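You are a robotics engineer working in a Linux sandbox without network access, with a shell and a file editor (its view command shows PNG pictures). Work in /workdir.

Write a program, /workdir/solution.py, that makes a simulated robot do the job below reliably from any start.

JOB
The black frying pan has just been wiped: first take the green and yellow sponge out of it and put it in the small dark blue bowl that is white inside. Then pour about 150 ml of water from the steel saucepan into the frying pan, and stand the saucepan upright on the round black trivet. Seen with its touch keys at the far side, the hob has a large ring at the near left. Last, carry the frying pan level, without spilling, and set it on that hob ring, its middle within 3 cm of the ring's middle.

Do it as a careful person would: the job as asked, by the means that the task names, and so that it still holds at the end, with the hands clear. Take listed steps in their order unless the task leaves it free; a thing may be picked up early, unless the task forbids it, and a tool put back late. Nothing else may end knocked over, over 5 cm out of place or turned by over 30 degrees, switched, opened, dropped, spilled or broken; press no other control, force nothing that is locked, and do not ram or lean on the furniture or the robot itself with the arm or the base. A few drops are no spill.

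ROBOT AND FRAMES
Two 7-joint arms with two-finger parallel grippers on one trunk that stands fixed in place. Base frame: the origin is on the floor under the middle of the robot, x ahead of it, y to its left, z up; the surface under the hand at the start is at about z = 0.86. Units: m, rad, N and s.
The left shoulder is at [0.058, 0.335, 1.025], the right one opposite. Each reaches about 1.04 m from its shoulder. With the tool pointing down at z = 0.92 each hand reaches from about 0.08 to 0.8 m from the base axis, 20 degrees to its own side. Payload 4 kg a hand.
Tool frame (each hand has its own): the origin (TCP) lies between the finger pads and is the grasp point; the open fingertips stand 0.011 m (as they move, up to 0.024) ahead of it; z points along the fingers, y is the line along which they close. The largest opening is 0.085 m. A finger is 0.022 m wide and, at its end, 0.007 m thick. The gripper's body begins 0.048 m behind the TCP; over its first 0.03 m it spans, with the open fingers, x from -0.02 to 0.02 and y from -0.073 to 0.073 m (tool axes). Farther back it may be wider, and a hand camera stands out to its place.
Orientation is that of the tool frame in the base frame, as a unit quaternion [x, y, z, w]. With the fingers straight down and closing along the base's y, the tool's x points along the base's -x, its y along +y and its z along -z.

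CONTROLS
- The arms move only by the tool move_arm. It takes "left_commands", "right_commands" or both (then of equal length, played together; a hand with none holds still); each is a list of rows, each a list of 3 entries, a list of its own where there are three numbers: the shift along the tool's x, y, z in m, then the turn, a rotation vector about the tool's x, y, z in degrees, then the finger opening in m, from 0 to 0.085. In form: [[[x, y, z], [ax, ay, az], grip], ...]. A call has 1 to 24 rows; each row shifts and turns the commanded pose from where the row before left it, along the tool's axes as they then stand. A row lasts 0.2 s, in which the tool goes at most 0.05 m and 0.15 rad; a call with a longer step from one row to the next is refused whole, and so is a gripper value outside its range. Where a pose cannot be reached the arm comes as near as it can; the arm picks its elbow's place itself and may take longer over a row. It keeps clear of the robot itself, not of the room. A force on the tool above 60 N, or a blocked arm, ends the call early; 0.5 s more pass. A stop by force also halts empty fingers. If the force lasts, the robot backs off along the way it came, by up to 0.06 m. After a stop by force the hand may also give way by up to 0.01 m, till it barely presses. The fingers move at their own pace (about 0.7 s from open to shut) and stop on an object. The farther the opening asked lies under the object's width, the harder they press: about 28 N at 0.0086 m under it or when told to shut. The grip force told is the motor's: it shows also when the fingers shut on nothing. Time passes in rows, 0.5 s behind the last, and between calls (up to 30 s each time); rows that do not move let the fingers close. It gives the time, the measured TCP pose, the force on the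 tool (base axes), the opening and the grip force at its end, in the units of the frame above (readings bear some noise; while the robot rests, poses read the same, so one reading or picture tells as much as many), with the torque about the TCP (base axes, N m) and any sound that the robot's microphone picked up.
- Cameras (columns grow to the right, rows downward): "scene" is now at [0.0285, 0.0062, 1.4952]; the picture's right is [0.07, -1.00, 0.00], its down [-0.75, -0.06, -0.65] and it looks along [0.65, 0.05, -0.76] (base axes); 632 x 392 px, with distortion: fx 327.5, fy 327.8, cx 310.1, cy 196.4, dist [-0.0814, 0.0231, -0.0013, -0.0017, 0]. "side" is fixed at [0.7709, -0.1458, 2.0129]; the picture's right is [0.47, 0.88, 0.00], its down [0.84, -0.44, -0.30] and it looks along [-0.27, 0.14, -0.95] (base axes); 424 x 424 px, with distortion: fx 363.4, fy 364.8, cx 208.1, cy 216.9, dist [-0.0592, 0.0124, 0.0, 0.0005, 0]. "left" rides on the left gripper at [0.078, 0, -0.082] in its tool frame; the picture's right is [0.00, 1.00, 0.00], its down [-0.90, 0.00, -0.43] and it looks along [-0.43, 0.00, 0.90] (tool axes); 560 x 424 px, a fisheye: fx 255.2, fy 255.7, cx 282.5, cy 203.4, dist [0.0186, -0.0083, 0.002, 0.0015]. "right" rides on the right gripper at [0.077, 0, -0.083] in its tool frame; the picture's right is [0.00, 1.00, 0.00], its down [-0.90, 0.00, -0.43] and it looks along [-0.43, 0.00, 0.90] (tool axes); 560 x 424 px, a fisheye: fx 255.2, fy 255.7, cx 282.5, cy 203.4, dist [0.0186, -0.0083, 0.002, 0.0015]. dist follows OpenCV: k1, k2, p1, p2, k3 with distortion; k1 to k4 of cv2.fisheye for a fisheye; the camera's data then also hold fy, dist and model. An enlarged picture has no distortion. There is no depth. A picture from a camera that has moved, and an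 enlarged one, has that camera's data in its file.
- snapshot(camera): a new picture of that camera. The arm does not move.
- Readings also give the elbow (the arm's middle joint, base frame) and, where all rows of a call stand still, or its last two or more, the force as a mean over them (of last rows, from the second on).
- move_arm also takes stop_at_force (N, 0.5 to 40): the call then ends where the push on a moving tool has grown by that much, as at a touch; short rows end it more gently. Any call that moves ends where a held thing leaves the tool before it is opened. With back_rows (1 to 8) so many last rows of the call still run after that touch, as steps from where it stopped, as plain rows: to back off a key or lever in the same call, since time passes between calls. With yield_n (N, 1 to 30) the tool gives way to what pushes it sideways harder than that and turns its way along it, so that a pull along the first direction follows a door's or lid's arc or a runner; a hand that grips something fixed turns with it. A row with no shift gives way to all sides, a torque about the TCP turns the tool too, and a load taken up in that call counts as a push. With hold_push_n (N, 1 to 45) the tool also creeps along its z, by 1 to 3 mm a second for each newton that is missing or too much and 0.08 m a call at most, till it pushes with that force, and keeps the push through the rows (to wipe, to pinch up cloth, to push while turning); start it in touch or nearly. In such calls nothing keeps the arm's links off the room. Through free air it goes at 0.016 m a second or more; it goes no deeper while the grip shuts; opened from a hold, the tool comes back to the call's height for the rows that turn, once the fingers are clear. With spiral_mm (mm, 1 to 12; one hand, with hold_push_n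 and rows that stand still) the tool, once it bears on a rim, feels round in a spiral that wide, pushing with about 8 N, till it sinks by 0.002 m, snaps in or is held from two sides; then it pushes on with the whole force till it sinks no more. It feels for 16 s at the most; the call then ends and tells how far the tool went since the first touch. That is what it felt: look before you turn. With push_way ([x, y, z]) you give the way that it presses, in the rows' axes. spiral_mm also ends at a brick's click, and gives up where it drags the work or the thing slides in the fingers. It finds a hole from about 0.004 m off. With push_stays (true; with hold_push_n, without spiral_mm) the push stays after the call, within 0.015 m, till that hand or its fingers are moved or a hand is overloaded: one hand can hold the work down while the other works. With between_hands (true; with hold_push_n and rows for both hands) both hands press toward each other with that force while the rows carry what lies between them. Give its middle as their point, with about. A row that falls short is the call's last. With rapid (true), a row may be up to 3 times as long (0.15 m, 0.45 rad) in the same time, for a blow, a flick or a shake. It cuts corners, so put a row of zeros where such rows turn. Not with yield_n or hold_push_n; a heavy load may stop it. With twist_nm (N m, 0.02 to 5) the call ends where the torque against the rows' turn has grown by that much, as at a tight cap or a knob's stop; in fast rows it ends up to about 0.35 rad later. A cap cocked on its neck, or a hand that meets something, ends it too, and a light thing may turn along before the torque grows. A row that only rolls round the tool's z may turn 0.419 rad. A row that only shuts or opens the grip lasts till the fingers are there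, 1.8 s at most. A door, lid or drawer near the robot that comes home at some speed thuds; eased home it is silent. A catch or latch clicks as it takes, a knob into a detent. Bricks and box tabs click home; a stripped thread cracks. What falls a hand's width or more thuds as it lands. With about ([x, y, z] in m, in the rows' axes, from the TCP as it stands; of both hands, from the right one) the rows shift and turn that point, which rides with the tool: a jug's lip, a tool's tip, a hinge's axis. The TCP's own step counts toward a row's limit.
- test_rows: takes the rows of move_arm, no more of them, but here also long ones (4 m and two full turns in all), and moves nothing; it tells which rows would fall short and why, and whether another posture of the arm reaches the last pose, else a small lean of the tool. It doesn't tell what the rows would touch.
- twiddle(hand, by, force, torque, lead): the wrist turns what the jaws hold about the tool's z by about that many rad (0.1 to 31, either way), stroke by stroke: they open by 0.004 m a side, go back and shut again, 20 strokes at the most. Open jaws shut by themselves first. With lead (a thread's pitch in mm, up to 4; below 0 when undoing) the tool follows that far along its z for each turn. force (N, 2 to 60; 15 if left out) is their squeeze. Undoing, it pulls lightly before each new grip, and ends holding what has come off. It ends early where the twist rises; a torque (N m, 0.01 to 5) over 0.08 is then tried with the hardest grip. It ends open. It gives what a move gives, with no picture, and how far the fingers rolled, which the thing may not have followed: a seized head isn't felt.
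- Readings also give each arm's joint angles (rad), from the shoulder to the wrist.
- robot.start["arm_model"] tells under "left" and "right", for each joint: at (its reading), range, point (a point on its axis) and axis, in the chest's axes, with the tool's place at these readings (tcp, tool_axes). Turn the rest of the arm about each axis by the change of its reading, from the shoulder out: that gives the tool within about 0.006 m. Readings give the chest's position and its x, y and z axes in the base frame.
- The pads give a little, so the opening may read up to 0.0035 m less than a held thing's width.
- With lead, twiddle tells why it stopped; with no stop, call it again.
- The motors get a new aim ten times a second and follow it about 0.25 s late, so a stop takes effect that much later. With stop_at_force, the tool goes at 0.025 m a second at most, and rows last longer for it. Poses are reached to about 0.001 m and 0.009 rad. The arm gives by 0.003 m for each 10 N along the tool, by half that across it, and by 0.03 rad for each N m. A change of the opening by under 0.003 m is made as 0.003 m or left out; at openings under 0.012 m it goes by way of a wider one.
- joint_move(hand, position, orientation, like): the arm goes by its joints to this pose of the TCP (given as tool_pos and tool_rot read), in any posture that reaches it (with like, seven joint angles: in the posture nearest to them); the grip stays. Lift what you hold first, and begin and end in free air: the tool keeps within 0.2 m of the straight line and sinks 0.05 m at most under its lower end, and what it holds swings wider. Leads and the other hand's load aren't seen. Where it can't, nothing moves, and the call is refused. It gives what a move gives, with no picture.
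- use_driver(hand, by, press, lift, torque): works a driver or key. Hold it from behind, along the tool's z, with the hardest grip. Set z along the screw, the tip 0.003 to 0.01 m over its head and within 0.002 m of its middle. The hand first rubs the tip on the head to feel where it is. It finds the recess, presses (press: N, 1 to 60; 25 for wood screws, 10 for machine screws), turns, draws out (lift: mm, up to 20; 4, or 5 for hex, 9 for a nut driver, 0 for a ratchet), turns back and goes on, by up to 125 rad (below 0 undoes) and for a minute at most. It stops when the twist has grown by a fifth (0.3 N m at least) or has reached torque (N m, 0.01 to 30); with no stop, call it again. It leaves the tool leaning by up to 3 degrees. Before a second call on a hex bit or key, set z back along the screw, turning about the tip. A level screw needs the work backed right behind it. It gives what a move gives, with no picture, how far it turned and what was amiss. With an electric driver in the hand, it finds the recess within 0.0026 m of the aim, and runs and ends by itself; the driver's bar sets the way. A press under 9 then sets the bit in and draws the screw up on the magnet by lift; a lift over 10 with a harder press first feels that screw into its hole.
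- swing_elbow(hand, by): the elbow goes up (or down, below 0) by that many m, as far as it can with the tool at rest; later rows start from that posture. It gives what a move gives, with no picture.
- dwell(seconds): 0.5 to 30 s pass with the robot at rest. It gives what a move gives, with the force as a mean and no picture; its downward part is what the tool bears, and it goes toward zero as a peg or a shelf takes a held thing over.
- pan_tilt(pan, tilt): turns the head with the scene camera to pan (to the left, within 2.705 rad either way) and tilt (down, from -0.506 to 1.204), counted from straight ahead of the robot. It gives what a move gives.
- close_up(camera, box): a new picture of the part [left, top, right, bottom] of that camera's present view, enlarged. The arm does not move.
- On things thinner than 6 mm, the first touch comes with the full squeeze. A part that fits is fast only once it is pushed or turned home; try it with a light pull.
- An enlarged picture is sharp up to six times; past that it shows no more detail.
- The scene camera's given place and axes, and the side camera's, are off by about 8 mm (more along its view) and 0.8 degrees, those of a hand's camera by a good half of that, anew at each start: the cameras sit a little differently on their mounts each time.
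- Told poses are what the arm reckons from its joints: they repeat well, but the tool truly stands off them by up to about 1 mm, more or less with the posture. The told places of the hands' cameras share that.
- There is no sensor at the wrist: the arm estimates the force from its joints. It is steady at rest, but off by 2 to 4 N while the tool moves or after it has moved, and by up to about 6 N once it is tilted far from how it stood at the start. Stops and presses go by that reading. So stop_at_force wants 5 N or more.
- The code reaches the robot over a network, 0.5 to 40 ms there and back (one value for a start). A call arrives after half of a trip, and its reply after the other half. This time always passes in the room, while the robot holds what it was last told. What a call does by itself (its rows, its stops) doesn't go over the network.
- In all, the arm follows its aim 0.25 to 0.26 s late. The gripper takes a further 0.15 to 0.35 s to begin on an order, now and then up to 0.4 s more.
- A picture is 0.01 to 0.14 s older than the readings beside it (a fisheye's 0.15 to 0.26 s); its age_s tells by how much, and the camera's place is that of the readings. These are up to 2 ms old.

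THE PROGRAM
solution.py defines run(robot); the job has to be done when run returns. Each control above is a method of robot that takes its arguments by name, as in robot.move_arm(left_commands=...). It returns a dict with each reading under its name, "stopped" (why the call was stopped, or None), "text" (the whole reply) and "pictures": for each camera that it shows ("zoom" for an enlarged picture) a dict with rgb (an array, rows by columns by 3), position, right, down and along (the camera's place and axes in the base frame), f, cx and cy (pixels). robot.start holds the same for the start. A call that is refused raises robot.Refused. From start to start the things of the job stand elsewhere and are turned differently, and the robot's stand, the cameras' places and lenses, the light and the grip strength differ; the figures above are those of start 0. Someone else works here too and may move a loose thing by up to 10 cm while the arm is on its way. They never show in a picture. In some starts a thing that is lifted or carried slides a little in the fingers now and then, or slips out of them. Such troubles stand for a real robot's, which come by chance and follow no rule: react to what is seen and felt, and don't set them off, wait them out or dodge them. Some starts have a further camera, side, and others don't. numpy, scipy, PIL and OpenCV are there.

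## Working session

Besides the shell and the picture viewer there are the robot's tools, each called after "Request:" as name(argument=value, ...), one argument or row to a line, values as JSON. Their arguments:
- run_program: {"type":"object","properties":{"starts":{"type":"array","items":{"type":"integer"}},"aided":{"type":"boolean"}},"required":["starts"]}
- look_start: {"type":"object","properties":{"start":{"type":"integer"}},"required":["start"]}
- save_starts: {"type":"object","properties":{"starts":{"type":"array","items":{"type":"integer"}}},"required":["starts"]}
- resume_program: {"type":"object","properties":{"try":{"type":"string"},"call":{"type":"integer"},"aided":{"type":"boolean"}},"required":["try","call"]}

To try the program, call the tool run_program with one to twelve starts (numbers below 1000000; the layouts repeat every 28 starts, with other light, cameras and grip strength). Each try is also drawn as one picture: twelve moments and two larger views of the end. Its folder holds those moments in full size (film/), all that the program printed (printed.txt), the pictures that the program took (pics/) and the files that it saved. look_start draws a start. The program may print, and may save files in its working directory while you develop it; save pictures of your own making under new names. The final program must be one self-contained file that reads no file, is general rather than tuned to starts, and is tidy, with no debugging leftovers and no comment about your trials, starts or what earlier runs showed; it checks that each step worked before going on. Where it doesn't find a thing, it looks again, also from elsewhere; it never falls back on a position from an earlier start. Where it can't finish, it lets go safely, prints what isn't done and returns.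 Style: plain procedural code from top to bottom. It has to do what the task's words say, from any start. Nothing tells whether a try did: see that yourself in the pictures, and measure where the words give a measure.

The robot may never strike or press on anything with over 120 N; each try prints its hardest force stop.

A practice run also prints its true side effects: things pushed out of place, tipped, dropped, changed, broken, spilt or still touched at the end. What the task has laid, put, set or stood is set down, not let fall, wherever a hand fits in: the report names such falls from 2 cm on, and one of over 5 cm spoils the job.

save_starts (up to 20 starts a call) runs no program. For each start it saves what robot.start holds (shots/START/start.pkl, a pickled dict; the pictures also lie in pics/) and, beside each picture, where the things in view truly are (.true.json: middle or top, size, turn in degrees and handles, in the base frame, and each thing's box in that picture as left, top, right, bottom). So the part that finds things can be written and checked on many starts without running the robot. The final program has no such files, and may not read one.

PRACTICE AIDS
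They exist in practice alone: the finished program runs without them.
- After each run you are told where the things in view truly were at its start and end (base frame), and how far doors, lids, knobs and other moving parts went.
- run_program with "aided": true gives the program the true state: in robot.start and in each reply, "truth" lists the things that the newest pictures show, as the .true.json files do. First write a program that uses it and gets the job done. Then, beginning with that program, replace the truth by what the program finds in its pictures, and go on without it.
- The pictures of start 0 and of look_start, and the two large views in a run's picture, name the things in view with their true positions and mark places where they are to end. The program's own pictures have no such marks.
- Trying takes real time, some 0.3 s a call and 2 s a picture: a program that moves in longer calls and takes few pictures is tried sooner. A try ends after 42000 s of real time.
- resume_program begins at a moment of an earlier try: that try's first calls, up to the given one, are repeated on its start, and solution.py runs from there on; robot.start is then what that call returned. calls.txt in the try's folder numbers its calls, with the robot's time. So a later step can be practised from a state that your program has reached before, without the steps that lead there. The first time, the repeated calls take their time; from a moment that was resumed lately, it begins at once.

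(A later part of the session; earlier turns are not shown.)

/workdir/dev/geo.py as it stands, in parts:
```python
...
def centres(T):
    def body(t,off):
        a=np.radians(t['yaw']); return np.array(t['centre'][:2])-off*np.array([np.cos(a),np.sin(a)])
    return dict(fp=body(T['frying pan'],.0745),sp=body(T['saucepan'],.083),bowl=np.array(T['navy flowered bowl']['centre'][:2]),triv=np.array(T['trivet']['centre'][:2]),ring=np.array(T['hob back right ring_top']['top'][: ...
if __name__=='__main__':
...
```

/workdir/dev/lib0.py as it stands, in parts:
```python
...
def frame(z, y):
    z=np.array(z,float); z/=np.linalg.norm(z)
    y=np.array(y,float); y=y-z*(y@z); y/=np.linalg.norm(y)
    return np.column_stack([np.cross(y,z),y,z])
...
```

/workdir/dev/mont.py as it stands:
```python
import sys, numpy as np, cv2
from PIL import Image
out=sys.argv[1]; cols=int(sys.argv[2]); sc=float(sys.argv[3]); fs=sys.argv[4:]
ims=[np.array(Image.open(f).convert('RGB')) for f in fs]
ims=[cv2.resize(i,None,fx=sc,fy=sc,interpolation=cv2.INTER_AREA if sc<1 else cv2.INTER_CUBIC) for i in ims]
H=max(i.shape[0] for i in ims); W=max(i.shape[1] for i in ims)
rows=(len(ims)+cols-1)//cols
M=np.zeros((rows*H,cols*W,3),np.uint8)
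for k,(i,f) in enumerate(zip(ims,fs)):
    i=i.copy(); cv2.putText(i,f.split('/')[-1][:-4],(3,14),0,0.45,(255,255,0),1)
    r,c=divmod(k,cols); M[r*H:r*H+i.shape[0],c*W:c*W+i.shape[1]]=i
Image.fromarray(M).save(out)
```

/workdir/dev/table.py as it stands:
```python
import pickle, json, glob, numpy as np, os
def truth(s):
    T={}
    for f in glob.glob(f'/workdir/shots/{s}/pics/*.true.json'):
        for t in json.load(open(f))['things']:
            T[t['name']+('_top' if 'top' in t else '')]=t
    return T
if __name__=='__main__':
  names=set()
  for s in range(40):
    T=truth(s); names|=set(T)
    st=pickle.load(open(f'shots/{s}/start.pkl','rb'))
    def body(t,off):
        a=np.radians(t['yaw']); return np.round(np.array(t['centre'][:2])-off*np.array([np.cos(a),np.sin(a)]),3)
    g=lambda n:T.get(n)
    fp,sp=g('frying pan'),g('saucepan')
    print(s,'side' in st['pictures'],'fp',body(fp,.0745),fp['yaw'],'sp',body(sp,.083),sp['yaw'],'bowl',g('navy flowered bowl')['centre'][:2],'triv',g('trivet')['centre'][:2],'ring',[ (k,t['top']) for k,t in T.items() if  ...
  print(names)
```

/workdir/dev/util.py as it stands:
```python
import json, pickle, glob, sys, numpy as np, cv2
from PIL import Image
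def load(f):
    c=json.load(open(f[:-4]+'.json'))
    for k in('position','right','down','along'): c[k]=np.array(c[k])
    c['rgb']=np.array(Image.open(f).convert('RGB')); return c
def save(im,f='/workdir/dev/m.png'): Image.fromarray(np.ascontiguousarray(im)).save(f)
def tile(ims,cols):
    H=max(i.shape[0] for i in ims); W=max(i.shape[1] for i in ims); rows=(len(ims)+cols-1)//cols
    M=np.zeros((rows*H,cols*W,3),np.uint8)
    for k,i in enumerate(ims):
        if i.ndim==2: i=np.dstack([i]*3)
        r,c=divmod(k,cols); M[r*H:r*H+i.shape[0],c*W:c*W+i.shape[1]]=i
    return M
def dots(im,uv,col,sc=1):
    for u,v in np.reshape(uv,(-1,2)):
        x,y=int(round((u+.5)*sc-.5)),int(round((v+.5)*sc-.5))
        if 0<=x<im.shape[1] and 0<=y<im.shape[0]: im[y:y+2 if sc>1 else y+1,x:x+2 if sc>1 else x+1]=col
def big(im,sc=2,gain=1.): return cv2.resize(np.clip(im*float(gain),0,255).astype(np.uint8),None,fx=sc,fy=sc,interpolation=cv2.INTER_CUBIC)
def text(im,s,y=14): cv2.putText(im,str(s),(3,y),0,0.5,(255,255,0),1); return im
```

View /workdir/dev/m.png

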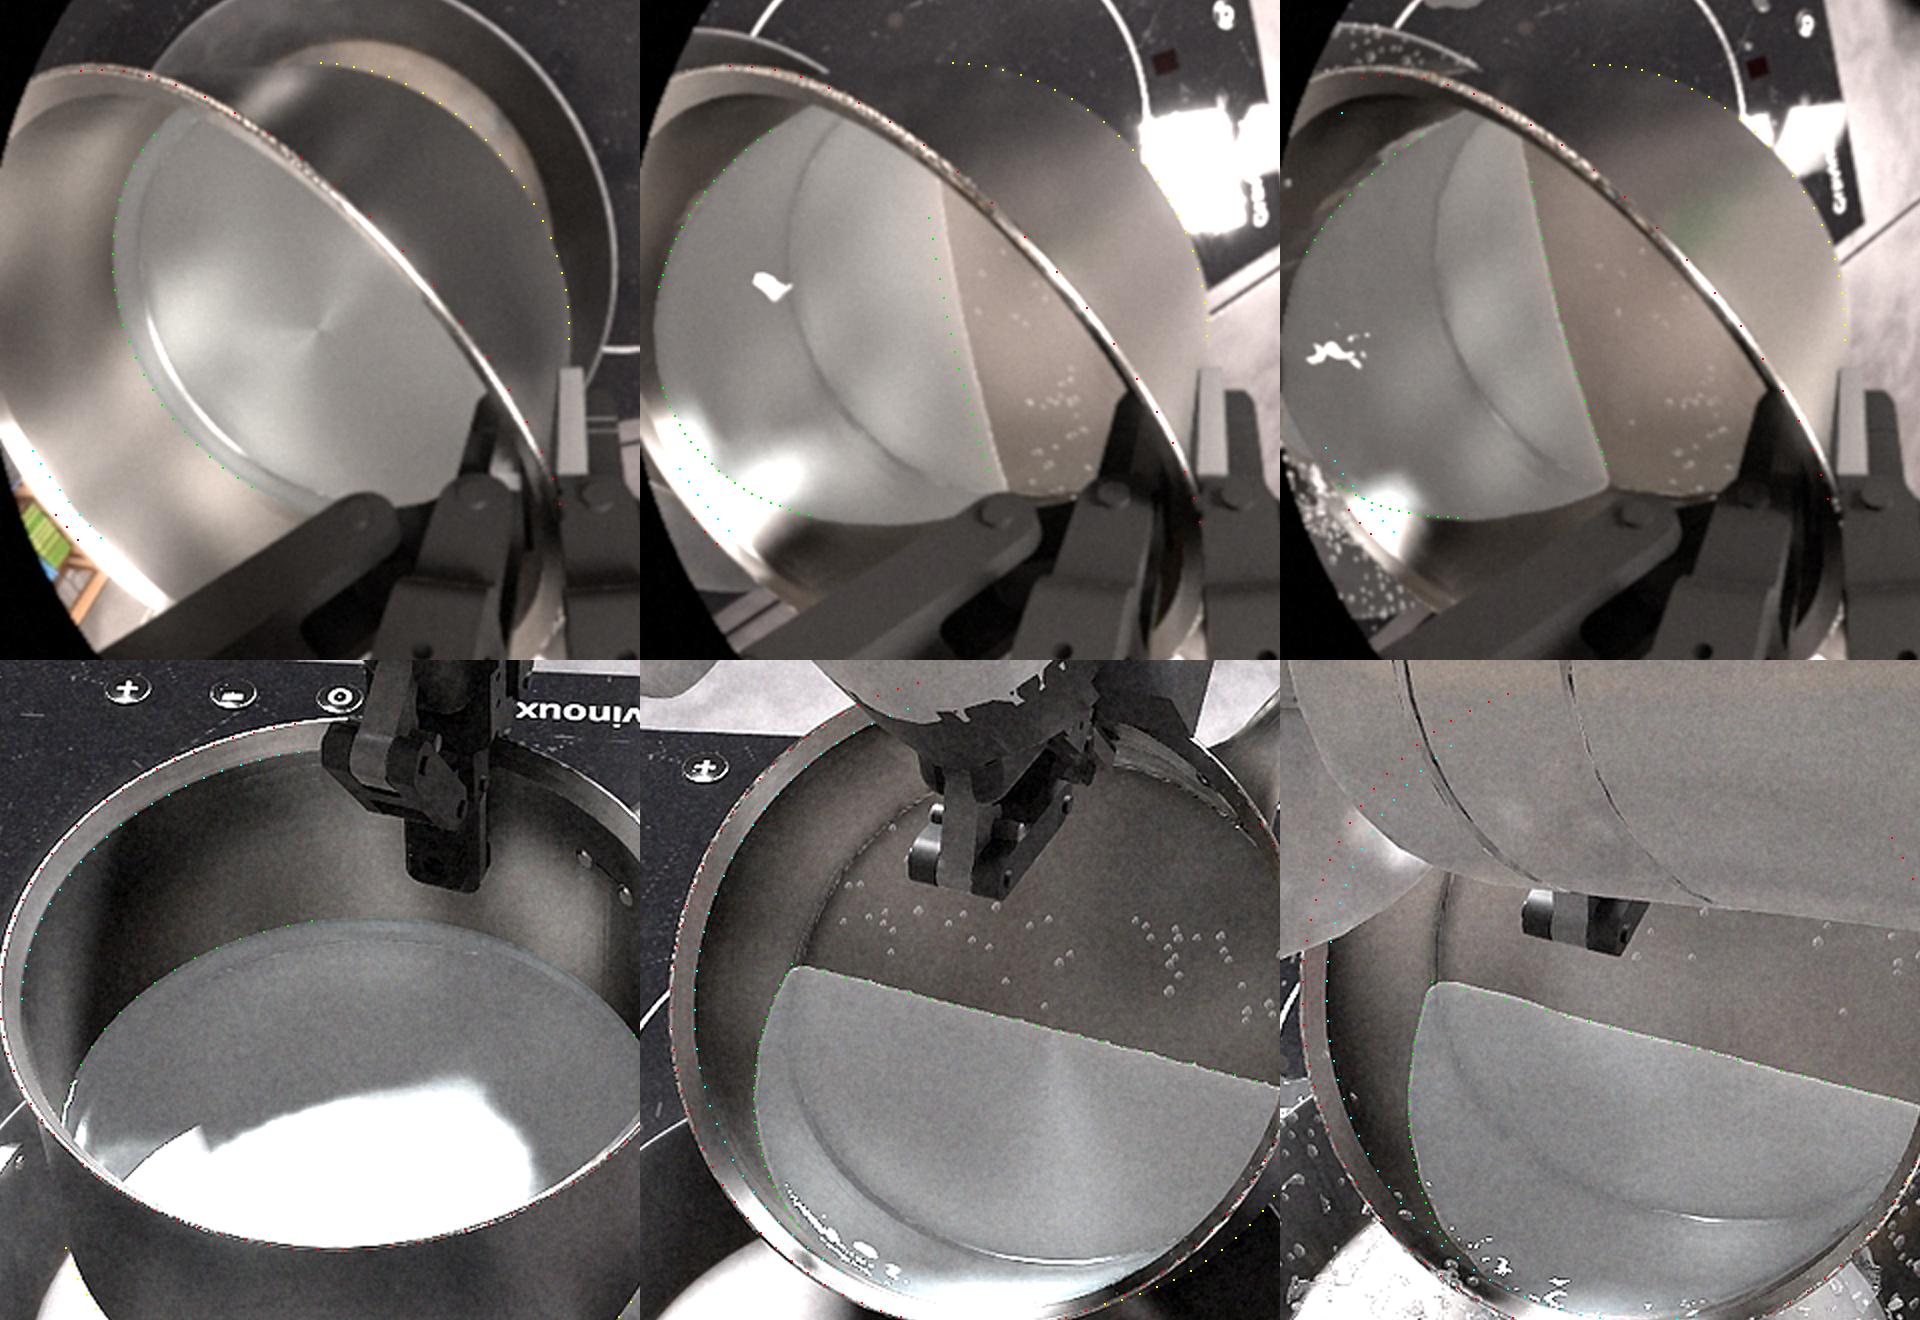

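```bash
cd /workdir; cat > dev/p1_base.py <<'E'
"""Put the sponge in the bowl, pour 150 ml from the saucepan into the frying pan,
stand the saucepan on the trivet and set the frying pan on the hob's near left ring.

Poses are 4 x 4 matrices in the base frame; angles are in degrees unless said otherwise.
"""
from itertools import product
from types import SimpleNamespace

import cv2
import numpy as np
from scipy.spatial.transform import Rotation

UP = np.array([0.0, 0.0, 1.0])
COUNTER, HOB, TRIVET_TOP = 0.860, 0.866, 0.878

# Round things: the height they stand on, and their circular edges as (radius, height above that).
FOOT = {"frying pan": HOB, "saucepan": COUNTER, "bowl": COUNTER, "trivet": COUNTER, "ring": HOB}
EDGES = {"frying pan": [(0.118, 0.041), (0.095, 0.005)],
         "saucepan": [(0.088, 0.089), (0.0835, 0.083)],
         "bowl": [(0.054, 0.060)],
         "trivet": [(0.089, 0.017), (0.079, 0.017)],
         "ring": [(0.089, 0.0)]}
# Handles: the middle line as (radius, height) points.
HANDLE = {"frying pan": [(0.135, 0.043), (0.265, 0.066)], "saucepan": [(0.105, 0.075), (0.25, 0.093)]}
# The saucepan's inside, and the outer corner of its base.
POT_RADIUS, POT_FLOOR, POT_HEEL = 0.0835, 0.0035, (0.0855, 0.005)


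# ---------------------------------------------------------------- geometry

def unit(v):
    return v / (np.linalg.norm(v, axis=-1, keepdims=True) + 1e-12)


def heading(angle):
    a = np.radians(angle)
    return np.stack([np.cos(a), np.sin(a), 0 * a], -1)


def azimuth(v):
    return np.degrees(np.arctan2(v[1], v[0]))


def apart(a, b):
    return np.hypot(a[0] - b[0], a[1] - b[1])


def shift(v):
    pose = np.eye(4)
    pose[:3, 3] = v
    return pose


def turn(axis, angle):
    pose = np.eye(4)
    pose[:3, :3] = Rotation.from_euler(axis, angle, degrees=True).as_matrix()
    return pose


def circle(radius, height, count=96):
    return radius * heading(np.linspace(0, 360, count, endpoint=False)) + height * UP


def disc(radius, height, count=200):
    k = np.arange(count)
    return radius * np.sqrt((k[:, None] + 0.5) / count) * heading(137.5 * k) + height * UP


def maximise(score, start, spread, rounds=20):
    """Evolution strategy; score takes a batch of parameter rows."""
    random = np.random.default_rng(0)
    mean, covariance = np.array(start, float), np.diag(np.square(spread))
    for _ in range(rounds):
        trials = random.multivariate_normal(mean, covariance, 240)
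        steps = trials[np.argsort(-score(trials))[:30]] - mean
        mean = mean + steps.mean(0)
        covariance = 0.4 * covariance + 0.6 * steps.T @ steps / len(steps)
    return mean


# ---------------------------------------------------------------- pictures

def project(cam, points):
    x, y, z = np.moveaxis((points - cam["position"]) @ np.array([cam["right"], cam["down"], cam["along"]]).T, -1, 0)
    d = cam.get("dist", np.zeros(5))
    if cam.get("model") == "fisheye":
        r = np.hypot(x, y) + 1e-9
        t = np.arctan2(r, z)
        k = t * np.polyval([d[3], d[2], d[1], d[0], 1], t * t) / r
        x, y = x * k, y * k
    else:
        x, y = x / np.maximum(z, 0.01), y / np.maximum(z, 0.01)
        r2 = np.minimum(x * x + y * y, 2.0)
        k = np.polyval([d[4], d[1], d[0], 1], r2)
        x, y = (x * k + 2 * d[2] * x * y + d[3] * (r2 + 2 * x * x),
                y * k + 2 * d[3] * x * y + d[2] * (r2 + 2 * y * y))
    return np.stack([cam["f"] * x + cam["cx"], cam.get("fy", cam["f"]) * y + cam["cy"]], -1)


def sample(image, pixels):
    rows = pixels.reshape(-1, pixels.shape[-2], 2).astype(np.float32)
    parts = [cv2.remap(image, part, None, cv2.INTER_LINEAR) for part in np.array_split(rows, len(rows) // 30000 + 1)]
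    return np.concatenate(parts).reshape(pixels.shape[:-1] + image.shape[2:])


def brightness(cam):
    return np.log(cam["rgb"].mean(2, dtype=np.float32) + 15)


def slopes(image, blur):
    return np.dstack(np.gradient(cv2.GaussianBlur(image, (0, 0), blur))[::-1])


def edge_field(cam, blur):
    """Edge direction as a double-angle vector, of length near 1 on clear edges and lines."""
    gx, gy = np.moveaxis(slopes(brightness(cam), blur), -1, 0)
    tensor = cv2.GaussianBlur(np.dstack([gx * gx - gy * gy, 2 * gx * gy, gx * gx + gy * gy]), (0, 0), blur)
    return tensor[..., :2] / (tensor[..., 2:] + (0.04 / blur) ** 2)


def normals(pixels):
    return unit(np.gradient(pixels, axis=-2))[..., ::-1] * [1, -1]


def edge_match(cam, field, curves):
    """For each point of the curves, how well an edge in the picture runs along it (-1 to 1)."""
    pixels = project(cam, curves)
    nx, ny = np.moveaxis(normals(pixels), -1, 0)
    found = sample(field, pixels)
    return found[..., 0] * (nx * nx - ny * ny) + found[..., 1] * 2 * nx * ny


E
cat > dev/p2_find.py <<'E'
# ---------------------------------------------------------------- finding things that stand

def likeness(cam, field, name, spot):
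    """How much the picture around a circle looks like the named thing (0 to 1)."""
    light = brightness(cam)
    radius, height = EDGES[name][0]

    def shade(points):
        return sample(light, project(cam, spot + points))

    if name == "ring":
        line = np.max([shade(circle(radius + d, 0)) for d in (-0.002, 0, 0.002)], 0)
        beside = np.maximum(shade(circle(radius - 0.009, 0)), shade(circle(radius + 0.009, 0)))
        measure = np.percentile(line - beside, 60) / 0.4
    elif name == "trivet":
        measure = np.linalg.norm(sample(field, project(cam, spot + disc(0.07, height))).mean(0)) / 0.5
    elif name == "bowl":
        around = shade(np.vstack([circle(0.045, 0.025), circle(0.06, 0.04)]))
        measure = (np.percentile(shade(disc(0.04, height)), 70) - np.percentile(around, 15)) / 1.0
    else:
        measure = 1.0
    return float(np.clip(measure, 0, 1))


def round_things(cam, name, near, within):
    """Places of the named round thing in the picture, as (score, foot point), the best first."""
    middle = np.array([near[0], near[1], FOOT[name]])
    pixel = np.linalg.norm(middle + EDGES[name][0][1] * UP - cam["position"]) / cam["f"]
    step = max(0.003, 1.3 * pixel)
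    coarse, fine = edge_field(cam, max(0.8, 0.6 * step / pixel)), edge_field(cam, 0.8)

    def match(field, spots, count):
        return np.mean([edge_match(cam, field, spots[..., None, :] + circle(r, h, count)).mean(-1)
                        for r, h in EDGES[name]], 0)

    ticks = np.arange(-within, within, step)
    grid = middle + np.dstack(np.meshgrid(ticks, ticks, [0]))
    scores = np.array([match(coarse, row, 40) for row in grid], np.float32)
    peaks = scores == cv2.dilate(scores, np.ones((7, 7)))
    found = []
    for spot in grid[peaks][np.argsort(-scores[peaks])[:8]]:
        spot = spot + maximise(lambda d: match(fine, spot + d, 64) - 0.01 * (d[:, 2] / (4 * pixel + 0.002)) ** 2,
                               np.zeros(3), [step, step, step], 8)
        score = match(fine, spot, 96) * likeness(cam, fine, name, spot)
        ray = spot + EDGES[name][0][1] * UP - cam["position"]
        found.append((score, spot + ray * (FOOT[name] - spot[2]) / ray[2]))
    return sorted(found, key=lambda item: -item[0])


def handle_scores(cam, name, spot):
    """Evidence for the handle at each whole degree of azimuth: both of its sides show as edges."""
    field = edge_field(cam, 1.0)
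    radius, height = np.linspace(*HANDLE[name], 24).T
    along = heading(np.arange(360.0))[:, None]
    middle = spot + radius[:, None] * along + height[:, None] * UP
    across = unit(np.cross(along, middle - cam["position"]))
    sides = [np.max([edge_match(cam, field, middle + side * half * across) for half in (0.006, 0.009, 0.012)], 0)
             for side in (-1, 1)]
    return np.minimum(*sides).mean(1)


def sponge_in(cam, near, within, top):
    """The sponge's middle and the azimuth of its long side, or None."""
    step = 0.002
    ticks = np.arange(-within, within, step)
    grid = np.array([near[0], near[1], top]) + np.dstack(np.meshgrid(ticks, ticks, [0]))
    red, green, blue = np.moveaxis(sample(np.log(cam["rgb"].astype(np.float32) + 8), project(cam, grid)), -1, 0)
    greens = (green - red > 0.2) & (green - blue > 0.12)
    count, labels, stats, _ = cv2.connectedComponentsWithStats(
        cv2.morphologyEx(greens.astype(np.uint8), cv2.MORPH_OPEN, np.ones((3, 3))))
    for label in 1 + np.argsort(-stats[1:, cv2.CC_STAT_AREA])[:3]:
        (x, y), (a, b), angle = cv2.minAreaRect(np.float32(grid[labels == label][:, :2] * 1000))
        return np.array([x, y, 0]) / 1000 + top * UP, angle if a > b else angle + 90, max(a, b), min(a, b)
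    return None


E
cat > dev/t5.py <<'E'
import sys,time; sys.path.insert(0,'/workdir/dev')
from util import *
from table import truth
from geo import centres
for f in('p1_base','p2_find'): exec(open(f'/workdir/dev/{f}.py').read())
K={'frying pan':'fp','saucepan':'sp','bowl':'bowl','trivet':'triv','ring':'ring'}
for s in [1,3,4,7,9,10]+list(range(11,21)):
    T=truth(s); C=centres(T)
    cam=pickle.load(open(f'runs/013_start{s}/survey.pkl','rb'))['scene'] if s<11 else pickle.load(open(f'shots/{s}/start.pkl','rb'))['pictures']['scene']
    out=[];t=time.time()
    for n,k in K.items():
        R=round_things(cam,n,(0.6,0),0.6)
        good=[r for r in R if apart(r[1],C[k])<0.04]; bad=[r for r in R if apart(r[1],C[k])>=0.04]
        out.append('%s %.2f/%.2f %s'%(k,good[0][0] if good else 0,bad[0][0],np.round((good[0][1][:2]-C[k])*1000).astype(int) if good else ''))
        if good and n in HANDLE:
            h=handle_scores(cam,n,good[0][1]); a=h.argmax(); o=np.abs((np.arange(360)-a+180)%360-180)>15
            out.append('h%d %.2f/%.2f'%((a-T[n]['yaw']+180)%360-180,h.max(),h[o].max()))
    sp=sponge_in(cam,C['fp'],0.15,0.902)
    print(s,' | '.join(out),np.round(sp[1:]) if sp else None,'%.0fs'%(time.time()-t))
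E
python3 dev/t5.py
```

```text
1 fp 0.64/0.63 [-4 -2] | h-1 0.46/0.36 | sp 0.67/0.85 [-13  12] | h0 0.58/0.44 | bowl 0.88/0.51 [-25  -1] | triv 0.60/0.26 [-3 10] | ring 0.94/0.00 [ 8 -3] [90. 86. 60.] 4s
3 fp 0.83/0.49 [-9 13] | h45 0.39/0.31 | sp 0.73/0.90 [-3 22] | h0 0.80/0.10 | bowl 0.93/0.50 [-21  22] | triv 0.62/0.25 [-7 13] | ring 0.90/0.06 [-11   8] [90. 88. 64.] 5s
4 fp 0.80/0.56 [  7 -12] | h43 0.41/0.36 | sp 0.73/0.92 [  5 -12] | h-3 0.67/0.30 | bowl 0.75/0.53 [  4 -19] | triv 0.43/0.20 [ 0 -1] | ring 0.89/0.08 [11 -6] [90. 90. 66.] 3s
7 fp 0.66/0.57 [12 -2] | h67 0.44/0.40 | sp 0.77/0.80 [11 -1] | h-3 0.70/0.32 | bowl 0.86/0.48 [8 0] | triv 0.58/0.22 [5 2] | ring 0.87/0.16 [ 6 -1] [90. 90. 66.] 4s
9 fp 0.82/0.61 [26 -8] | h59 0.57/0.40 | sp 0.77/0.91 [ 30 -11] | h-3 0.72/0.23 | bowl 0.82/0.47 [ 37 -12] | triv 0.49/0.30 [18 -4] | ring 0.91/0.06 [20 -4] [90. 90. 64.] 3s
10 fp 0.62/0.58 [ 23 -12] | h66 0.49/0.43 | sp 0.60/0.83 [ 25 -16] | h3 0.83/0.51 | bowl 0.79/0.48 [ 33 -18] | triv 0.62/0.23 [11 -6] | ring 0.88/0.01 [16 -4] [90. 90. 66.] 3s
11 fp 0.87/0.63 [-13  13] | h0 0.73/0.36 | sp 0.66/0.90 [-14  16] | h-4 0.42/0.30 | bowl 0.00/0.52  | triv 0.62/0.28 [-15  20] | ring 0.95/0.05 [-11  13] [90. 90. 64.] 4s
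12 fp 0.85/0.64 [-3  9] | h-1 0.82/0.53 | sp 0.78/0.92 [-1 12] | h-1 0.71/0.45 | bowl 0.80/0.53 [ 0 11] | triv 0.57/0.26 [-3 15] | ring 0.94/0.04 [2 6] [90. 90. 64.] 3s
13 fp 0.78/0.63 [-15 -11] | h-71 0.61/0.55 | sp 0.65/0.87 [-20  -7] | h51 0.38/0.37 | bowl 0.80/0.51 [-25 -11] | triv 0.60/0.27 [-21  -2] | ring 0.93/0.06 [-9 -7] [90. 90. 62.] 3s
14 fp 0.84/0.65 [20  4] | h-1 0.92/0.39 | sp 0.68/0.91 [13  0] | h-3 0.75/0.29 | bowl 0.92/0.56 [22 -2] | triv 0.60/0.36 [4 6] | ring 0.93/0.20 [16 12] [90. 92. 66.] 3s
15 fp 0.81/0.68 [10 -2] | h2 0.91/0.54 | sp 0.00/0.92  | bowl 0.86/0.51 [28 -1] | triv 0.00/0.24  | ring 0.94/0.03 [-1  8] [90. 94. 68.] 3s
16 fp 0.82/0.64 [-11   6] | h55 0.41/0.39 | sp 0.00/0.91  | bowl 0.89/0.55 [-7 12] | triv 0.56/0.25 [-11   7] | ring 0.95/0.30 [-15  10] [90. 92. 66.] 4s
17 fp 0.84/0.62 [18  7] | h-60 0.67/0.57 | sp 0.66/0.91 [21  1] | h-2 0.66/0.52 | bowl 0.87/0.52 [26  2] | triv 0.62/0.26 [10  4] | ring 0.94/0.22 [10 10] [90. 92. 68.] 4s
18 fp 0.87/0.63 [13 -4] | h0 0.92/0.34 | sp 0.00/0.92  | bowl 0.92/0.55 [23 -3] | triv 0.55/0.25 [ 7 -3] | ring 0.94/0.06 [10 -6] [90. 92. 66.] 3s
19 fp 0.86/0.66 [-7 11] | h-2 0.50/0.40 | sp 0.52/0.92 [-11  13] | h0 0.67/0.22 | bowl 0.92/0.51 [-10  13] | triv 0.58/0.25 [-10  16] | ring 0.95/0.07 [-10  12] [90. 90. 66.] 4s
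20 fp 0.74/0.65 [12  9] | h60 0.37/0.21 | sp 0.00/0.91  | bowl 0.92/0.54 [25 14] | triv 0.65/0.24 [ 7 11] | ring 0.95/0.04 [ 7 11] [90. 90. 66.] 4s
```

```bash
cd /workdir; P=runs/007_start0/pics; ls $P/*.png | xargs -n1 basename | tr '\n' ' '; cat runs/007_start0/calls.txt | head -5 | cut -c1-200; python3 dev/mont.py dev/m.png 3 0.9 $(ls $P/*left.png | sed -n 2,7p); python3 -c "
import pickle,numpy as np
st=pickle.load(open('shots/0/start.pkl','rb'))
m=st['arm_model']['right']
for k in m: print(k,np.round(m[k],3).tolist())
"
```

```text
000_left.png 000_right.png 000_scene.png 000_side.png 005_left.png 010_scene.png 011_zoom.png 012_left.png 015_left.png 017_scene.png 018_zoom.png 019_left.png 021_scene.png 022_zoom.png 023_left.png 026_scene.png 027_zoom.png 028_left.png 035_scene.png 036_zoom.png 039_right.png 045_scene.png 046_zoom.png 059_scene.png 060_zoom.png 061_right.png 142_scene.png 143_zoom.png 148_scene.png 149_zoom.png 154_scene.png 155_zoom.png 160_scene.png 161_zoom.png 166_scene.png 167_zoom.png 172_scene.png 173_zoom.png 178_scene.png 179_zoom.png 184_scene.png 185_zoom.png 190_scene.png 191_zoom.png 196_scene.png 197_zoom.png 202_scene.png 203_zoom.png 208_scene.png 209_zoom.png 213_scene.png 214_zoom.png 215_left.png 220_scene.png 221_zoom.png 222_right.png 224_scene.png 225_zoom.png 229_scene.png 230_zoom.png 1 5.9 s move_arm
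2 19.5 s joint_move
3 19.5 s snapshot
4 22.4 s move_arm
5 24.5 s move_arm
at [0.505, 0.052, -0.044, 1.342, 0.003, 1.749, 2.593]
range [[-3.054, 3.054], [-2.199, 2.199], [-3.054, 3.054], [0.035, 2.531], [-3.054, 3.054], [-2.042, 2.042], [-3.054, 3.054]]
point [[0.06, -0.33, -0.128], [0.063, -0.335, 0.0], [0.075, -0.335, 0.21], [0.082, -0.324, 0.42], [0.253, -0.212, 0.457], [0.342, -0.157, 0.476], [0.342, -0.157, 0.308]]
axis [[0.0, 0.0, 1.0], [-0.484, 0.875, 0.0], [-0.045, -0.025, -0.999], [-0.522, 0.853, 0.002], [-0.84, -0.514, -0.176], [-0.522, 0.853, -0.001], [0.0, 0.001, 1.0]]Traceback (most recent call last):
  File "<string>", line 5, in <module>
    for k in m: print(k,np.round(m[k],3).tolist())
                        ~~~~~~~~^^^^^^^^
    return _wrapfunc(a, 'round', decimals=decimals, out=out)
    return _wrapit(obj, method, *args, **kwds)
    result = getattr(arr, method)(*args, **kwds)
numpy._core._exceptions._UFuncOutputCastingError: Cannot cast ufunc 'multiply' output from dtype('float64') to dtype('bool') with casting rule 'same_kind'
```

View /workdir/dev/m.png

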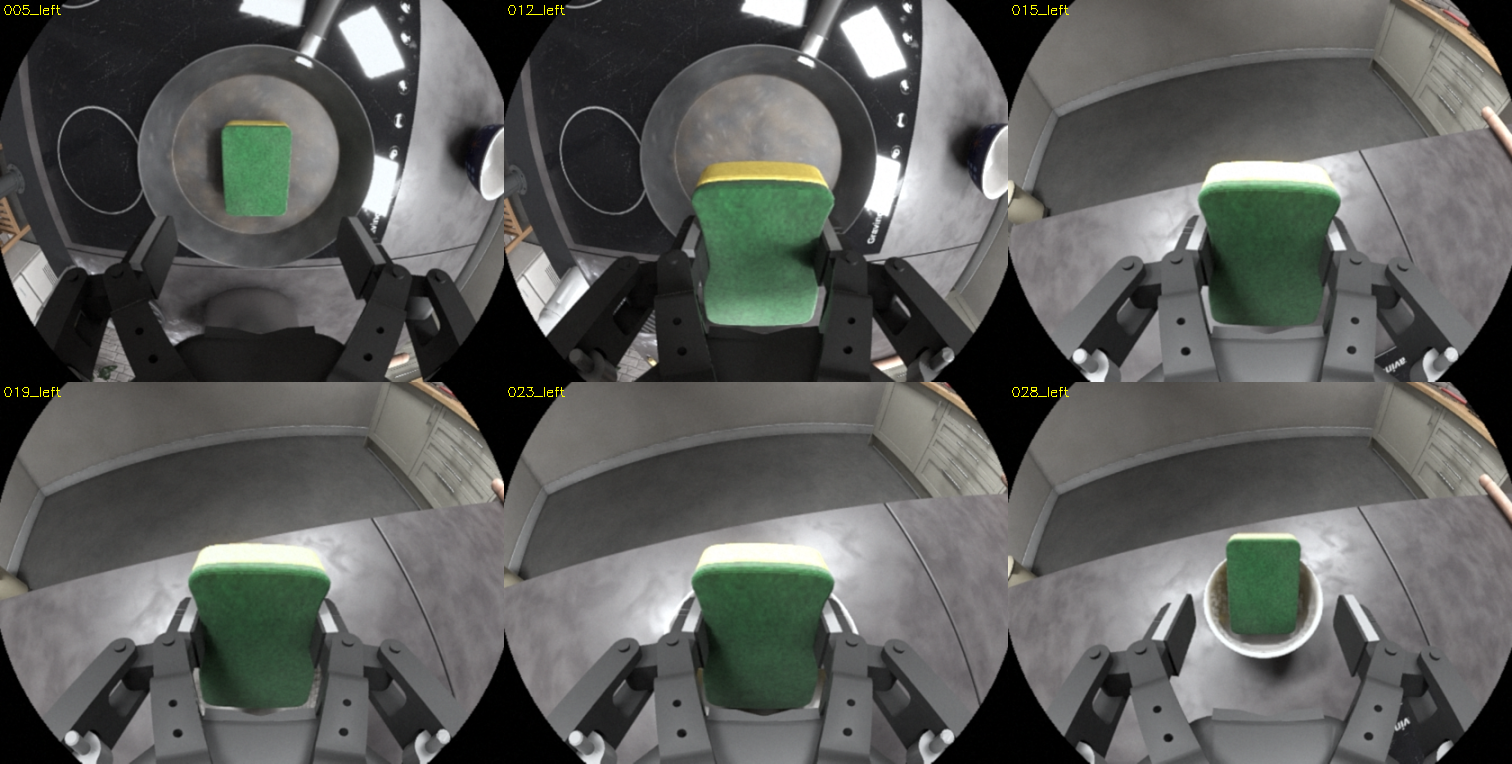

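```bash
cd /workdir; cat > dev/p2_find.py <<'E'
# ---------------------------------------------------------------- things that stand

def likeness(cam, field, name, spot):
    """How much the picture around a circle looks like the named thing (0 to 1)."""
    light = brightness(cam)
    radius, height = EDGES[name][0]

    def shade(points):
        return sample(light, project(cam, spot + points))

    if name == "ring":
        line = np.max([shade(circle(radius + d, 0)) for d in (-0.002, 0, 0.002)], 0)
        beside = np.maximum(shade(circle(radius - 0.009, 0)), shade(circle(radius + 0.009, 0)))
        measure = np.percentile(line - beside, 60) / 0.4
    elif name == "trivet":
        measure = np.linalg.norm(sample(field, project(cam, spot + disc(0.07, height))).mean(0)) / 0.5
    elif name == "bowl":
        around = shade(np.vstack([circle(0.045, 0.025), circle(0.06, 0.04)]))
        measure = (np.percentile(shade(disc(0.04, height)), 70) - np.percentile(around, 15)) / 1.0
    else:
        measure = 1.0
    return float(np.clip(measure, 0, 1))


def round_things(cam, name, near, within):
    """Places of the named round thing in the picture, as (score, foot point), the best first."""
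    middle = np.array([near[0], near[1], FOOT[name]])
    pixel = np.linalg.norm(middle + EDGES[name][0][1] * UP - cam["position"]) / cam["f"]
    step = max(0.003, 1.3 * pixel)
    coarse, fine = edge_field(cam, max(0.8, 0.6 * step / pixel)), edge_field(cam, 0.8)

    def match(field, spots, count):
        each = [edge_match(cam, field, spots[..., None, :] + circle(r, h, count)).mean(-1) for r, h in EDGES[name]]
        return (np.mean(each, 0) + np.min(each, 0)) / 2

    ticks = np.arange(-within, within, step)
    grid = middle + np.dstack(np.meshgrid(ticks, ticks, [0]))
    scores = np.array([match(coarse, row, 40) for row in grid], np.float32)
    peaks = scores == cv2.dilate(scores, np.ones((7, 7)))
    found = []
    for spot in grid[peaks][np.argsort(-scores[peaks])[:8]]:
        spot = spot + maximise(lambda d: match(fine, spot + d, 64) - 0.01 * (d[:, 2] / (2 * pixel + 0.003)) ** 2,
                               np.zeros(3), [step, step, step], 8)
        score = match(fine, spot, 96) * likeness(cam, fine, name, spot)
        ray = spot + EDGES[name][0][1] * UP - cam["position"]
        found.append((score, spot + ray * (FOOT[name] - spot[2]) / ray[2]))
    return sorted(found, key=lambda item: -item[0])


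def handle_scores(cam, name, spot):
    """Evidence for the handle at each whole degree of azimuth: both of its sides show as edges."""
    field = edge_field(cam, 1.0)
    radius, height = np.linspace(*HANDLE[name], 24).T
    along = heading(np.arange(360.0))[:, None]
    middle = spot + radius[:, None] * along + height[:, None] * UP
    across = unit(np.cross(along, middle - cam["position"]))
    sides = [np.max([edge_match(cam, field, middle + side * half * across) for half in (0.006, 0.009, 0.012)], 0)
             for side in (-1, 1)]
    return np.minimum(*sides).mean(1)


def sponge_colours(cam):
    red, green, blue = np.moveaxis(np.log(cv2.GaussianBlur(cam["rgb"], (3, 3), 0).astype(np.float32) + 8), -1, 0)
    return (green - red > 0.2) & (green - blue > 0.12), (green - blue > 0.5) & (red - green < 0.3)


def sponge_in(cam, near, within, top):
    """The sponge's middle at the height top and the azimuth of its long side, or None."""
    ticks = np.arange(-within, within, 0.002)
    grid = np.array([near[0], near[1], top]) + np.dstack(np.meshgrid(ticks, ticks, [0]))
    pixels = project(cam, grid)
    for mask in sponge_colours(cam):
        plan = cv2.morphologyEx(sample(mask.astype(np.uint8), pixels), cv2.MORPH_OPEN, np.ones((3, 3)))
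        _, labels, stats, _ = cv2.connectedComponentsWithStats(plan)
        for label in 1 + np.argsort(-stats[1:, cv2.CC_STAT_AREA])[:3]:
            (x, y), sides, angle = cv2.minAreaRect(np.float32(grid[labels == label][:, :2] * 1000))
            if 55 < max(sides) < 130 and 35 < min(sides) < 90:
                return np.array([x / 1000, y / 1000, top]), angle if sides[0] > sides[1] else angle + 90
    return None


E
cat > dev/p3_held.py <<'E'
# ---------------------------------------------------------------- things in the hand

def in_sight(cam, tool, points):
    """Which points lie in the hand camera's picture and are not behind the shut fingers."""
    pixels = project(cam, points)
    inside = np.linalg.norm(pixels - [cam["cx"], cam["cy"]], axis=-1) < 1.1 * cam["f"]
    inside &= (pixels > 3).all(-1) & (pixels < np.array(cam["rgb"].shape[1::-1]) - 4).all(-1)
    eye, points = (cam["position"] - tool[:3, 3]) @ tool[:3, :3], (points - tool[:3, 3]) @ tool[:3, :3]
    part = (0.013 - eye[0]) / (points[..., 0] - eye[0])
    _, y, z = np.moveaxis(eye + part[..., None] * (points - eye), -1, 0)
    behind = (part > 0) & (part < 1) & (z < 0.03) & (abs(y) < np.where(z < -0.008, 0.018 - 1.5 * z, 0.018))
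    return inside & ~behind


def through_mouth(eye, points, name):
    """Which inner points are seen through the vessel's mouth; all in the vessel's frame."""
    radius, height = EDGES[name][0]
    crossing = points + (eye - points) * (height - points[..., 2:]) / (eye[2] - points[..., 2:])
    return np.linalg.norm(crossing[..., :2], axis=-1) < radius - 0.004


def vessel_pose(cam, tool, name, guess):
    """Fit the pose of the held vessel to the hand camera's picture; also gives the fit's score."""
    pinch = np.linalg.solve(guess, tool[:, 3])[:3]
    eye = (cam["position"] - guess[:3, 3]) @ guess[:3, :3]
    curves = np.array([circle(r, h, 128) for r, h in HELD_EDGES[name]])
    weights = in_sight(cam, tool, curves @ guess[:3, :3].T + guess[:3, 3])
    weights[1:-1] &= through_mouth(eye, curves[1:-1], name)
    weights[-1] &= (curves[-1] * (eye - curves[-1]))[:, :2].sum(1) > 0
    weights = weights / weights.sum()
    spread = np.array([0.004, 0.004, 0.004, 0.05, 0.05])

    def placed(x):
        rotation = guess[:3, :3] @ Rotation.from_rotvec(x[:, 3:] @ np.eye(3)[:2]).as_matrix()
        return rotation, tool[:3, 3] + x[:, :3] - rotation @ pinch

    def match(x):
        rotation, origin = placed(x)
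        points = curves @ rotation.transpose(0, 2, 1)[:, None] + origin[:, None, None]
        return (edge_match(cam, field, points) * weights).sum((1, 2))

    x = np.zeros(5)
    for blur in (3.0, 1.2):
        field = edge_field(cam, blur)
        x = maximise(lambda x: match(x) - 0.004 * ((x / spread) ** 2).sum(1), x, spread * blur / 3, 14)
    pose = np.eye(4)
    pose[:3, :3], pose[:3, 3] = (part[0] for part in placed(x[None]))
    return pose, match(x[None])[0]


def wedge_ml(depth, slope):
    """Water in the saucepan whose surface is depth above the floor's middle and tilted by slope."""
    x = (np.arange(400) / 200 - 0.9975) * POT_RADIUS
    return 1e6 * 2 * POT_RADIUS * np.mean(2 * np.sqrt(POT_RADIUS ** 2 - x * x) * np.maximum(depth - x * slope, 0))


def brim_tilt(ml):
    """The tilt at which the saucepan begins to run over when it holds this much."""
    tilts = np.arange(80.0, 5.0, -1.0)
    radius, height = EDGES["saucepan"][0]
    brims = [wedge_ml(height - POT_FLOOR - radius * slope, slope) for slope in np.tan(np.radians(tilts))]
    return float(np.interp(ml, brims, tilts))


def water_in_pot(cam, tool, pot):
    """Fit the water's edge, where the picture turns blue-green, in the tilted saucepan: (ml, score)."""
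    tint = np.log(cam["rgb"].astype(np.float32) + 8) @ np.float32([-1, 0.5, 0.5])
    field = slopes(tint, 1.6) * 40
    eye = (cam["position"] - pot[:3, 3]) @ pot[:3, :3]
    level = pot[2, :2] / pot[2, 2]

    def edge(x):
        depth, gradient = x[:, :1], level + x[:, 1:]
        slope, uphill = np.linalg.norm(gradient, axis=1)[:, None], azimuth(gradient.T)[:, None]
        end = np.degrees(np.arccos(np.clip(depth / slope / POT_RADIUS, -1, 1)))
        wall = POT_RADIUS * heading(uphill + end + (180 - end) * np.linspace(0, 2, 72))
        points = np.hstack([wall, np.linspace(wall[:, -1], wall[:, 0], 42, axis=1)[:, 1:-1]])
        points[..., 2] = POT_FLOOR + depth - (points[..., :2] * gradient[:, None]).sum(-1)
        return points

    def match(x):
        inner = edge(x)
        points = inner @ pot[:3, :3].T + pot[:3, 3]
        pixels = project(cam, points)
        seen = through_mouth(eye, inner, "saucepan") & in_sight(cam, tool, points)
        return (np.tanh((sample(field, pixels) * normals(pixels)).sum(-1)) * seen).sum(1) / (seen.sum(1) + 10)

    depths = np.arange(-0.9 * POT_RADIUS * np.linalg.norm(level), 0.05, 0.0005)[:, None] * [1, 0, 0]
    x = maximise(lambda x: match(x) - 0.01 * ((x[:, 1:] / 0.025) ** 2).sum(1),
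                 depths[match(depths).argmax()], [0.002, 0.025, 0.025], 14)
    return wedge_ml(x[0], np.linalg.norm(level + x[1:])), match(x[None])[0]


E
cat > dev/p4_arm.py <<'E'
# ---------------------------------------------------------------- planning

def arm_model(start, hand):
    model = start["arm_model"][hand]
    origin, axes = np.array(start["chest position"]), np.array(start["chest axes"])
    tool = shift(np.array(model["tcp"]) @ axes + origin)
    tool[:3, :3] = Rotation.from_matrix((np.array(model["tool_axes"]) @ axes).T).as_matrix()
    points = np.array(model["point"]) @ axes + origin
    low, high = np.array(model["range"]).T
    return SimpleNamespace(at=np.array(model["at"]), low=low, high=high, points=points, shoulder=points[1],
                           axes=unit(np.array(model["axis"]) @ axes), tool=tool)


def forward(arm, joints):
    """The tool's pose and the Jacobian."""
    turns = Rotation.from_rotvec(arm.axes * (joints - arm.at)[:, None]).as_matrix()
    link, points, axes = np.eye(4), np.empty((7, 3)), np.empty((7, 3))
    for i in range(7):
        points[i], axes[i] = link[:3, :3] @ arm.points[i] + link[:3, 3], link[:3, :3] @ arm.axes[i]
        link[:3, :3] = link[:3, :3] @ turns[i]
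        link[:3, 3] = points[i] - link[:3, :3] @ arm.points[i]
    tool = link @ arm.tool
    return tool, np.vstack([np.cross(axes, tool[:3, 3] - points).T, axes.T])


def inverse(arm, joints, pose):
    """Joint angles for the pose, with the elbow up, and their least distance from a limit (rad; -1 if none)."""
    weights = np.array([1, 1, 1, 0.3, 0.3, 0.3])
    for _ in range(40):
        tool, jacobian = forward(arm, joints)
        error = weights * np.r_[pose[:3, 3] - tool[:3, 3], Rotation.from_matrix(pose[:3, :3] @ tool[:3, :3].T).as_rotvec()]
        jacobian = weights[:, None] * jacobian
        pseudo = jacobian.T @ np.linalg.inv(jacobian @ jacobian.T + 1e-4 * np.eye(6))
        wish = -0.5 * joints[2] * np.eye(7)[2]
        step = pseudo @ (error - jacobian @ wish) + wish
        if abs(step).max() < 0.01 and np.linalg.norm(error) < 0.001:
            return joints, min((joints - arm.low).min(), (arm.high - joints).min())
        joints = np.clip(joints + step * min(1, 0.4 / abs(step).max()), arm.low, arm.high)
    return joints, -1.0


def wrist_offset(arm, pose):
    return pose[:3, 3] - WRIST * pose[:3, 2] - arm.shoulder


def pulled_in(arm, pose):
    """The pose, drawn level toward the shoulder as far as easy reach needs."""
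    offset = wrist_offset(arm, pose)
    excess = np.hypot(*offset[:2]) - np.sqrt((REACH - 0.025) ** 2 - offset[2] ** 2)
    return shift(-max(excess, 0) * heading(azimuth(offset))) @ pose


def between(a, b, part):
    pose = shift(a[:3, 3] + part * (b[:3, 3] - a[:3, 3]))
    swing = Rotation.from_matrix(a[:3, :3].T @ b[:3, :3]).as_rotvec()
    pose[:3, :3] = a[:3, :3] @ Rotation.from_rotvec(part * swing).as_matrix()
    return pose


def separation(a, b):
    return np.linalg.norm(a[:3, 3] - b[:3, 3]), np.degrees(Rotation.from_matrix(a[:3, :3].T @ b[:3, :3]).magnitude())


def joint_room(arm, path, joints=None):
    """The least room to a joint limit along the path, and the posture to begin it in."""
    if max(np.linalg.norm(wrist_offset(arm, pose)) for pose in path) > REACH:
        return -1.0, None
    seeds = [np.array([0, 0.6, 0, 1.35, 0, 1.2, roll]) for roll in (-1.6, 1.6)] if joints is None else [np.array(joints)]
    first, room = max((inverse(arm, seed, path[0]) for seed in seeds), key=lambda found: found[1])
    joints = first
    for a, b in zip(path, path[1:]):
        for part in (0.5, 1.0):
            if room > 0:
                joints, here = inverse(arm, joints, between(a, b, part))
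                room = min(room, here)
    return room, first


def clearance(bot, poses, ignore=()):
    """The least gap between the gripper at these poses and the things on the counter."""
    gaps = [1.0]
    for name, spot in bot.place.items():
        if name in ignore or name not in EDGES:
            continue
        posts = [(spot, *EDGES[name][0])]
        if name in bot.handle:
            posts += [(spot + r * heading(bot.handle[name]), 0.015, h + 0.008) for r, h in np.linspace(*HANDLE[name], 6)]
        for pose, (centre, radius, height) in product(poses, posts):
            points = GRIPPER[:, :3] @ pose[:3, :3].T + pose[:3, 3] - centre
            outside = np.maximum([np.linalg.norm(points[:, :2], axis=1) - radius, points[:, 2] - height], 0)
            gaps.append((np.linalg.norm(outside, axis=0) - GRIPPER[:, 3]).min())
    return min(gaps)


def choose(bot, options, what, from_here=False):
    """Of options with hand, path and cost, the one that is cheapest and leaves the joints most room."""
    best, best_cost = None, np.inf
    for option in sorted(options, key=lambda option: option.cost):
        if option.cost >= best_cost:
            break
        joints = bot.now[option.hand + "_joint angles"] if from_here else None
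        room, option.joints = joint_room(bot.arm[option.hand], option.path, joints)
        cost = option.cost + 3 * max(0, 0.6 - room)
        if room > 0.15 and cost < best_cost:
            best, best_cost = option, cost
    if best is None:
        raise RuntimeError(what + " is out of reach")
    return best


# ---------------------------------------------------------------- moving

def tool_pose(bot, hand):
    pose = shift(bot.now[hand + "_tool_pos"])
    pose[:3, :3] = Rotation.from_quat(bot.now[hand + "_tool_rot"]).as_matrix()
    return pose


def play(bot, hand, poses, **options):
    """One call through the poses; gives why it stopped, or None."""
    rows = []
    for pose in poses:
        step = np.linalg.solve(bot.aim[hand], pose)
        swing = Rotation.from_matrix(step[:3, :3]).as_rotvec(degrees=True)
        rows.append([step[:3, 3].tolist(), swing.tolist(), bot.grip[hand]])
        bot.aim[hand] = pose
    bot.now = bot.robot.move_arm(**{hand + "_commands": rows}, **options)
    distance, angle = separation(tool_pose(bot, hand), bot.aim[hand])
    stopped = bot.now["stopped"] or ("the arm fell short" if distance > 0.012 or angle > 5 else None)
    if stopped:
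        bot.aim[hand] = tool_pose(bot, hand)
    return stopped


def move(bot, hand, goal, speed=0.12, hold=np.eye(4)):
    """Ease to the goal in a straight line; with hold (the tool's pose in a load's frame) it is the load's goal."""
    start = bot.aim[hand] @ np.linalg.inv(hold)
    distance, angle = separation(start, goal)
    rows = 7.5 * max(distance / speed, angle / min(40, 350 * speed), 0.7)
    legs = int(np.ceil(rows / 24))
    ease = np.linspace(0, 1, int(np.ceil(rows / legs)) + 1)[1:]
    for leg in range(legs):
        stopped = play(bot, hand, [between(start, goal, (leg + s * s * (3 - 2 * s)) / legs) @ hold for s in ease])
        if stopped:
            raise RuntimeError(stopped)


def feel_to(bot, hand, goal, force):
    """Creep to the goal; tells whether a touch ended it."""
    start = bot.aim[hand]
    parts = np.linspace(0, 1, int(np.clip(separation(start, goal)[0] / 0.004, 3, 24)) + 1)[1:]
    return play(bot, hand, [between(start, goal, part) for part in parts], stop_at_force=force) is not None


def set_grip(bot, hand, opening):
    bot.grip[hand] = opening
    play(bot, hand, [bot.aim[hand]] * 3)


def swing_to(bot, hand, pose, joints):
    bot.now = bot.robot.joint_move(hand=hand, position=pose[:3, 3].tolist(), like=joints.tolist(),
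                                   orientation=Rotation.from_matrix(pose[:3, :3]).as_quat().tolist())
    bot.aim[hand] = tool_pose(bot, hand)
    if separation(bot.aim[hand], pose)[0] > 0.02:
        raise RuntimeError("the %s arm did not arrive" % hand)


def park(bot, hand):
    """Take the empty hand up and out to its side, out of the head camera's view."""
    pose = forward(bot.arm[hand], PARKED)[0]
    if separation(bot.aim[hand], pose)[0] > 0.02:
        if bot.aim[hand][2, 3] < 1.06:
            move(bot, hand, pulled_in(bot.arm[hand], shift((1.08 - bot.aim[hand][2, 3]) * UP) @ bot.aim[hand]))
        swing_to(bot, hand, pose, PARKED)


def picture(bot, camera):
    return bot.robot.snapshot(camera=camera)["pictures"][camera]


E
```

```text
(no output)
```

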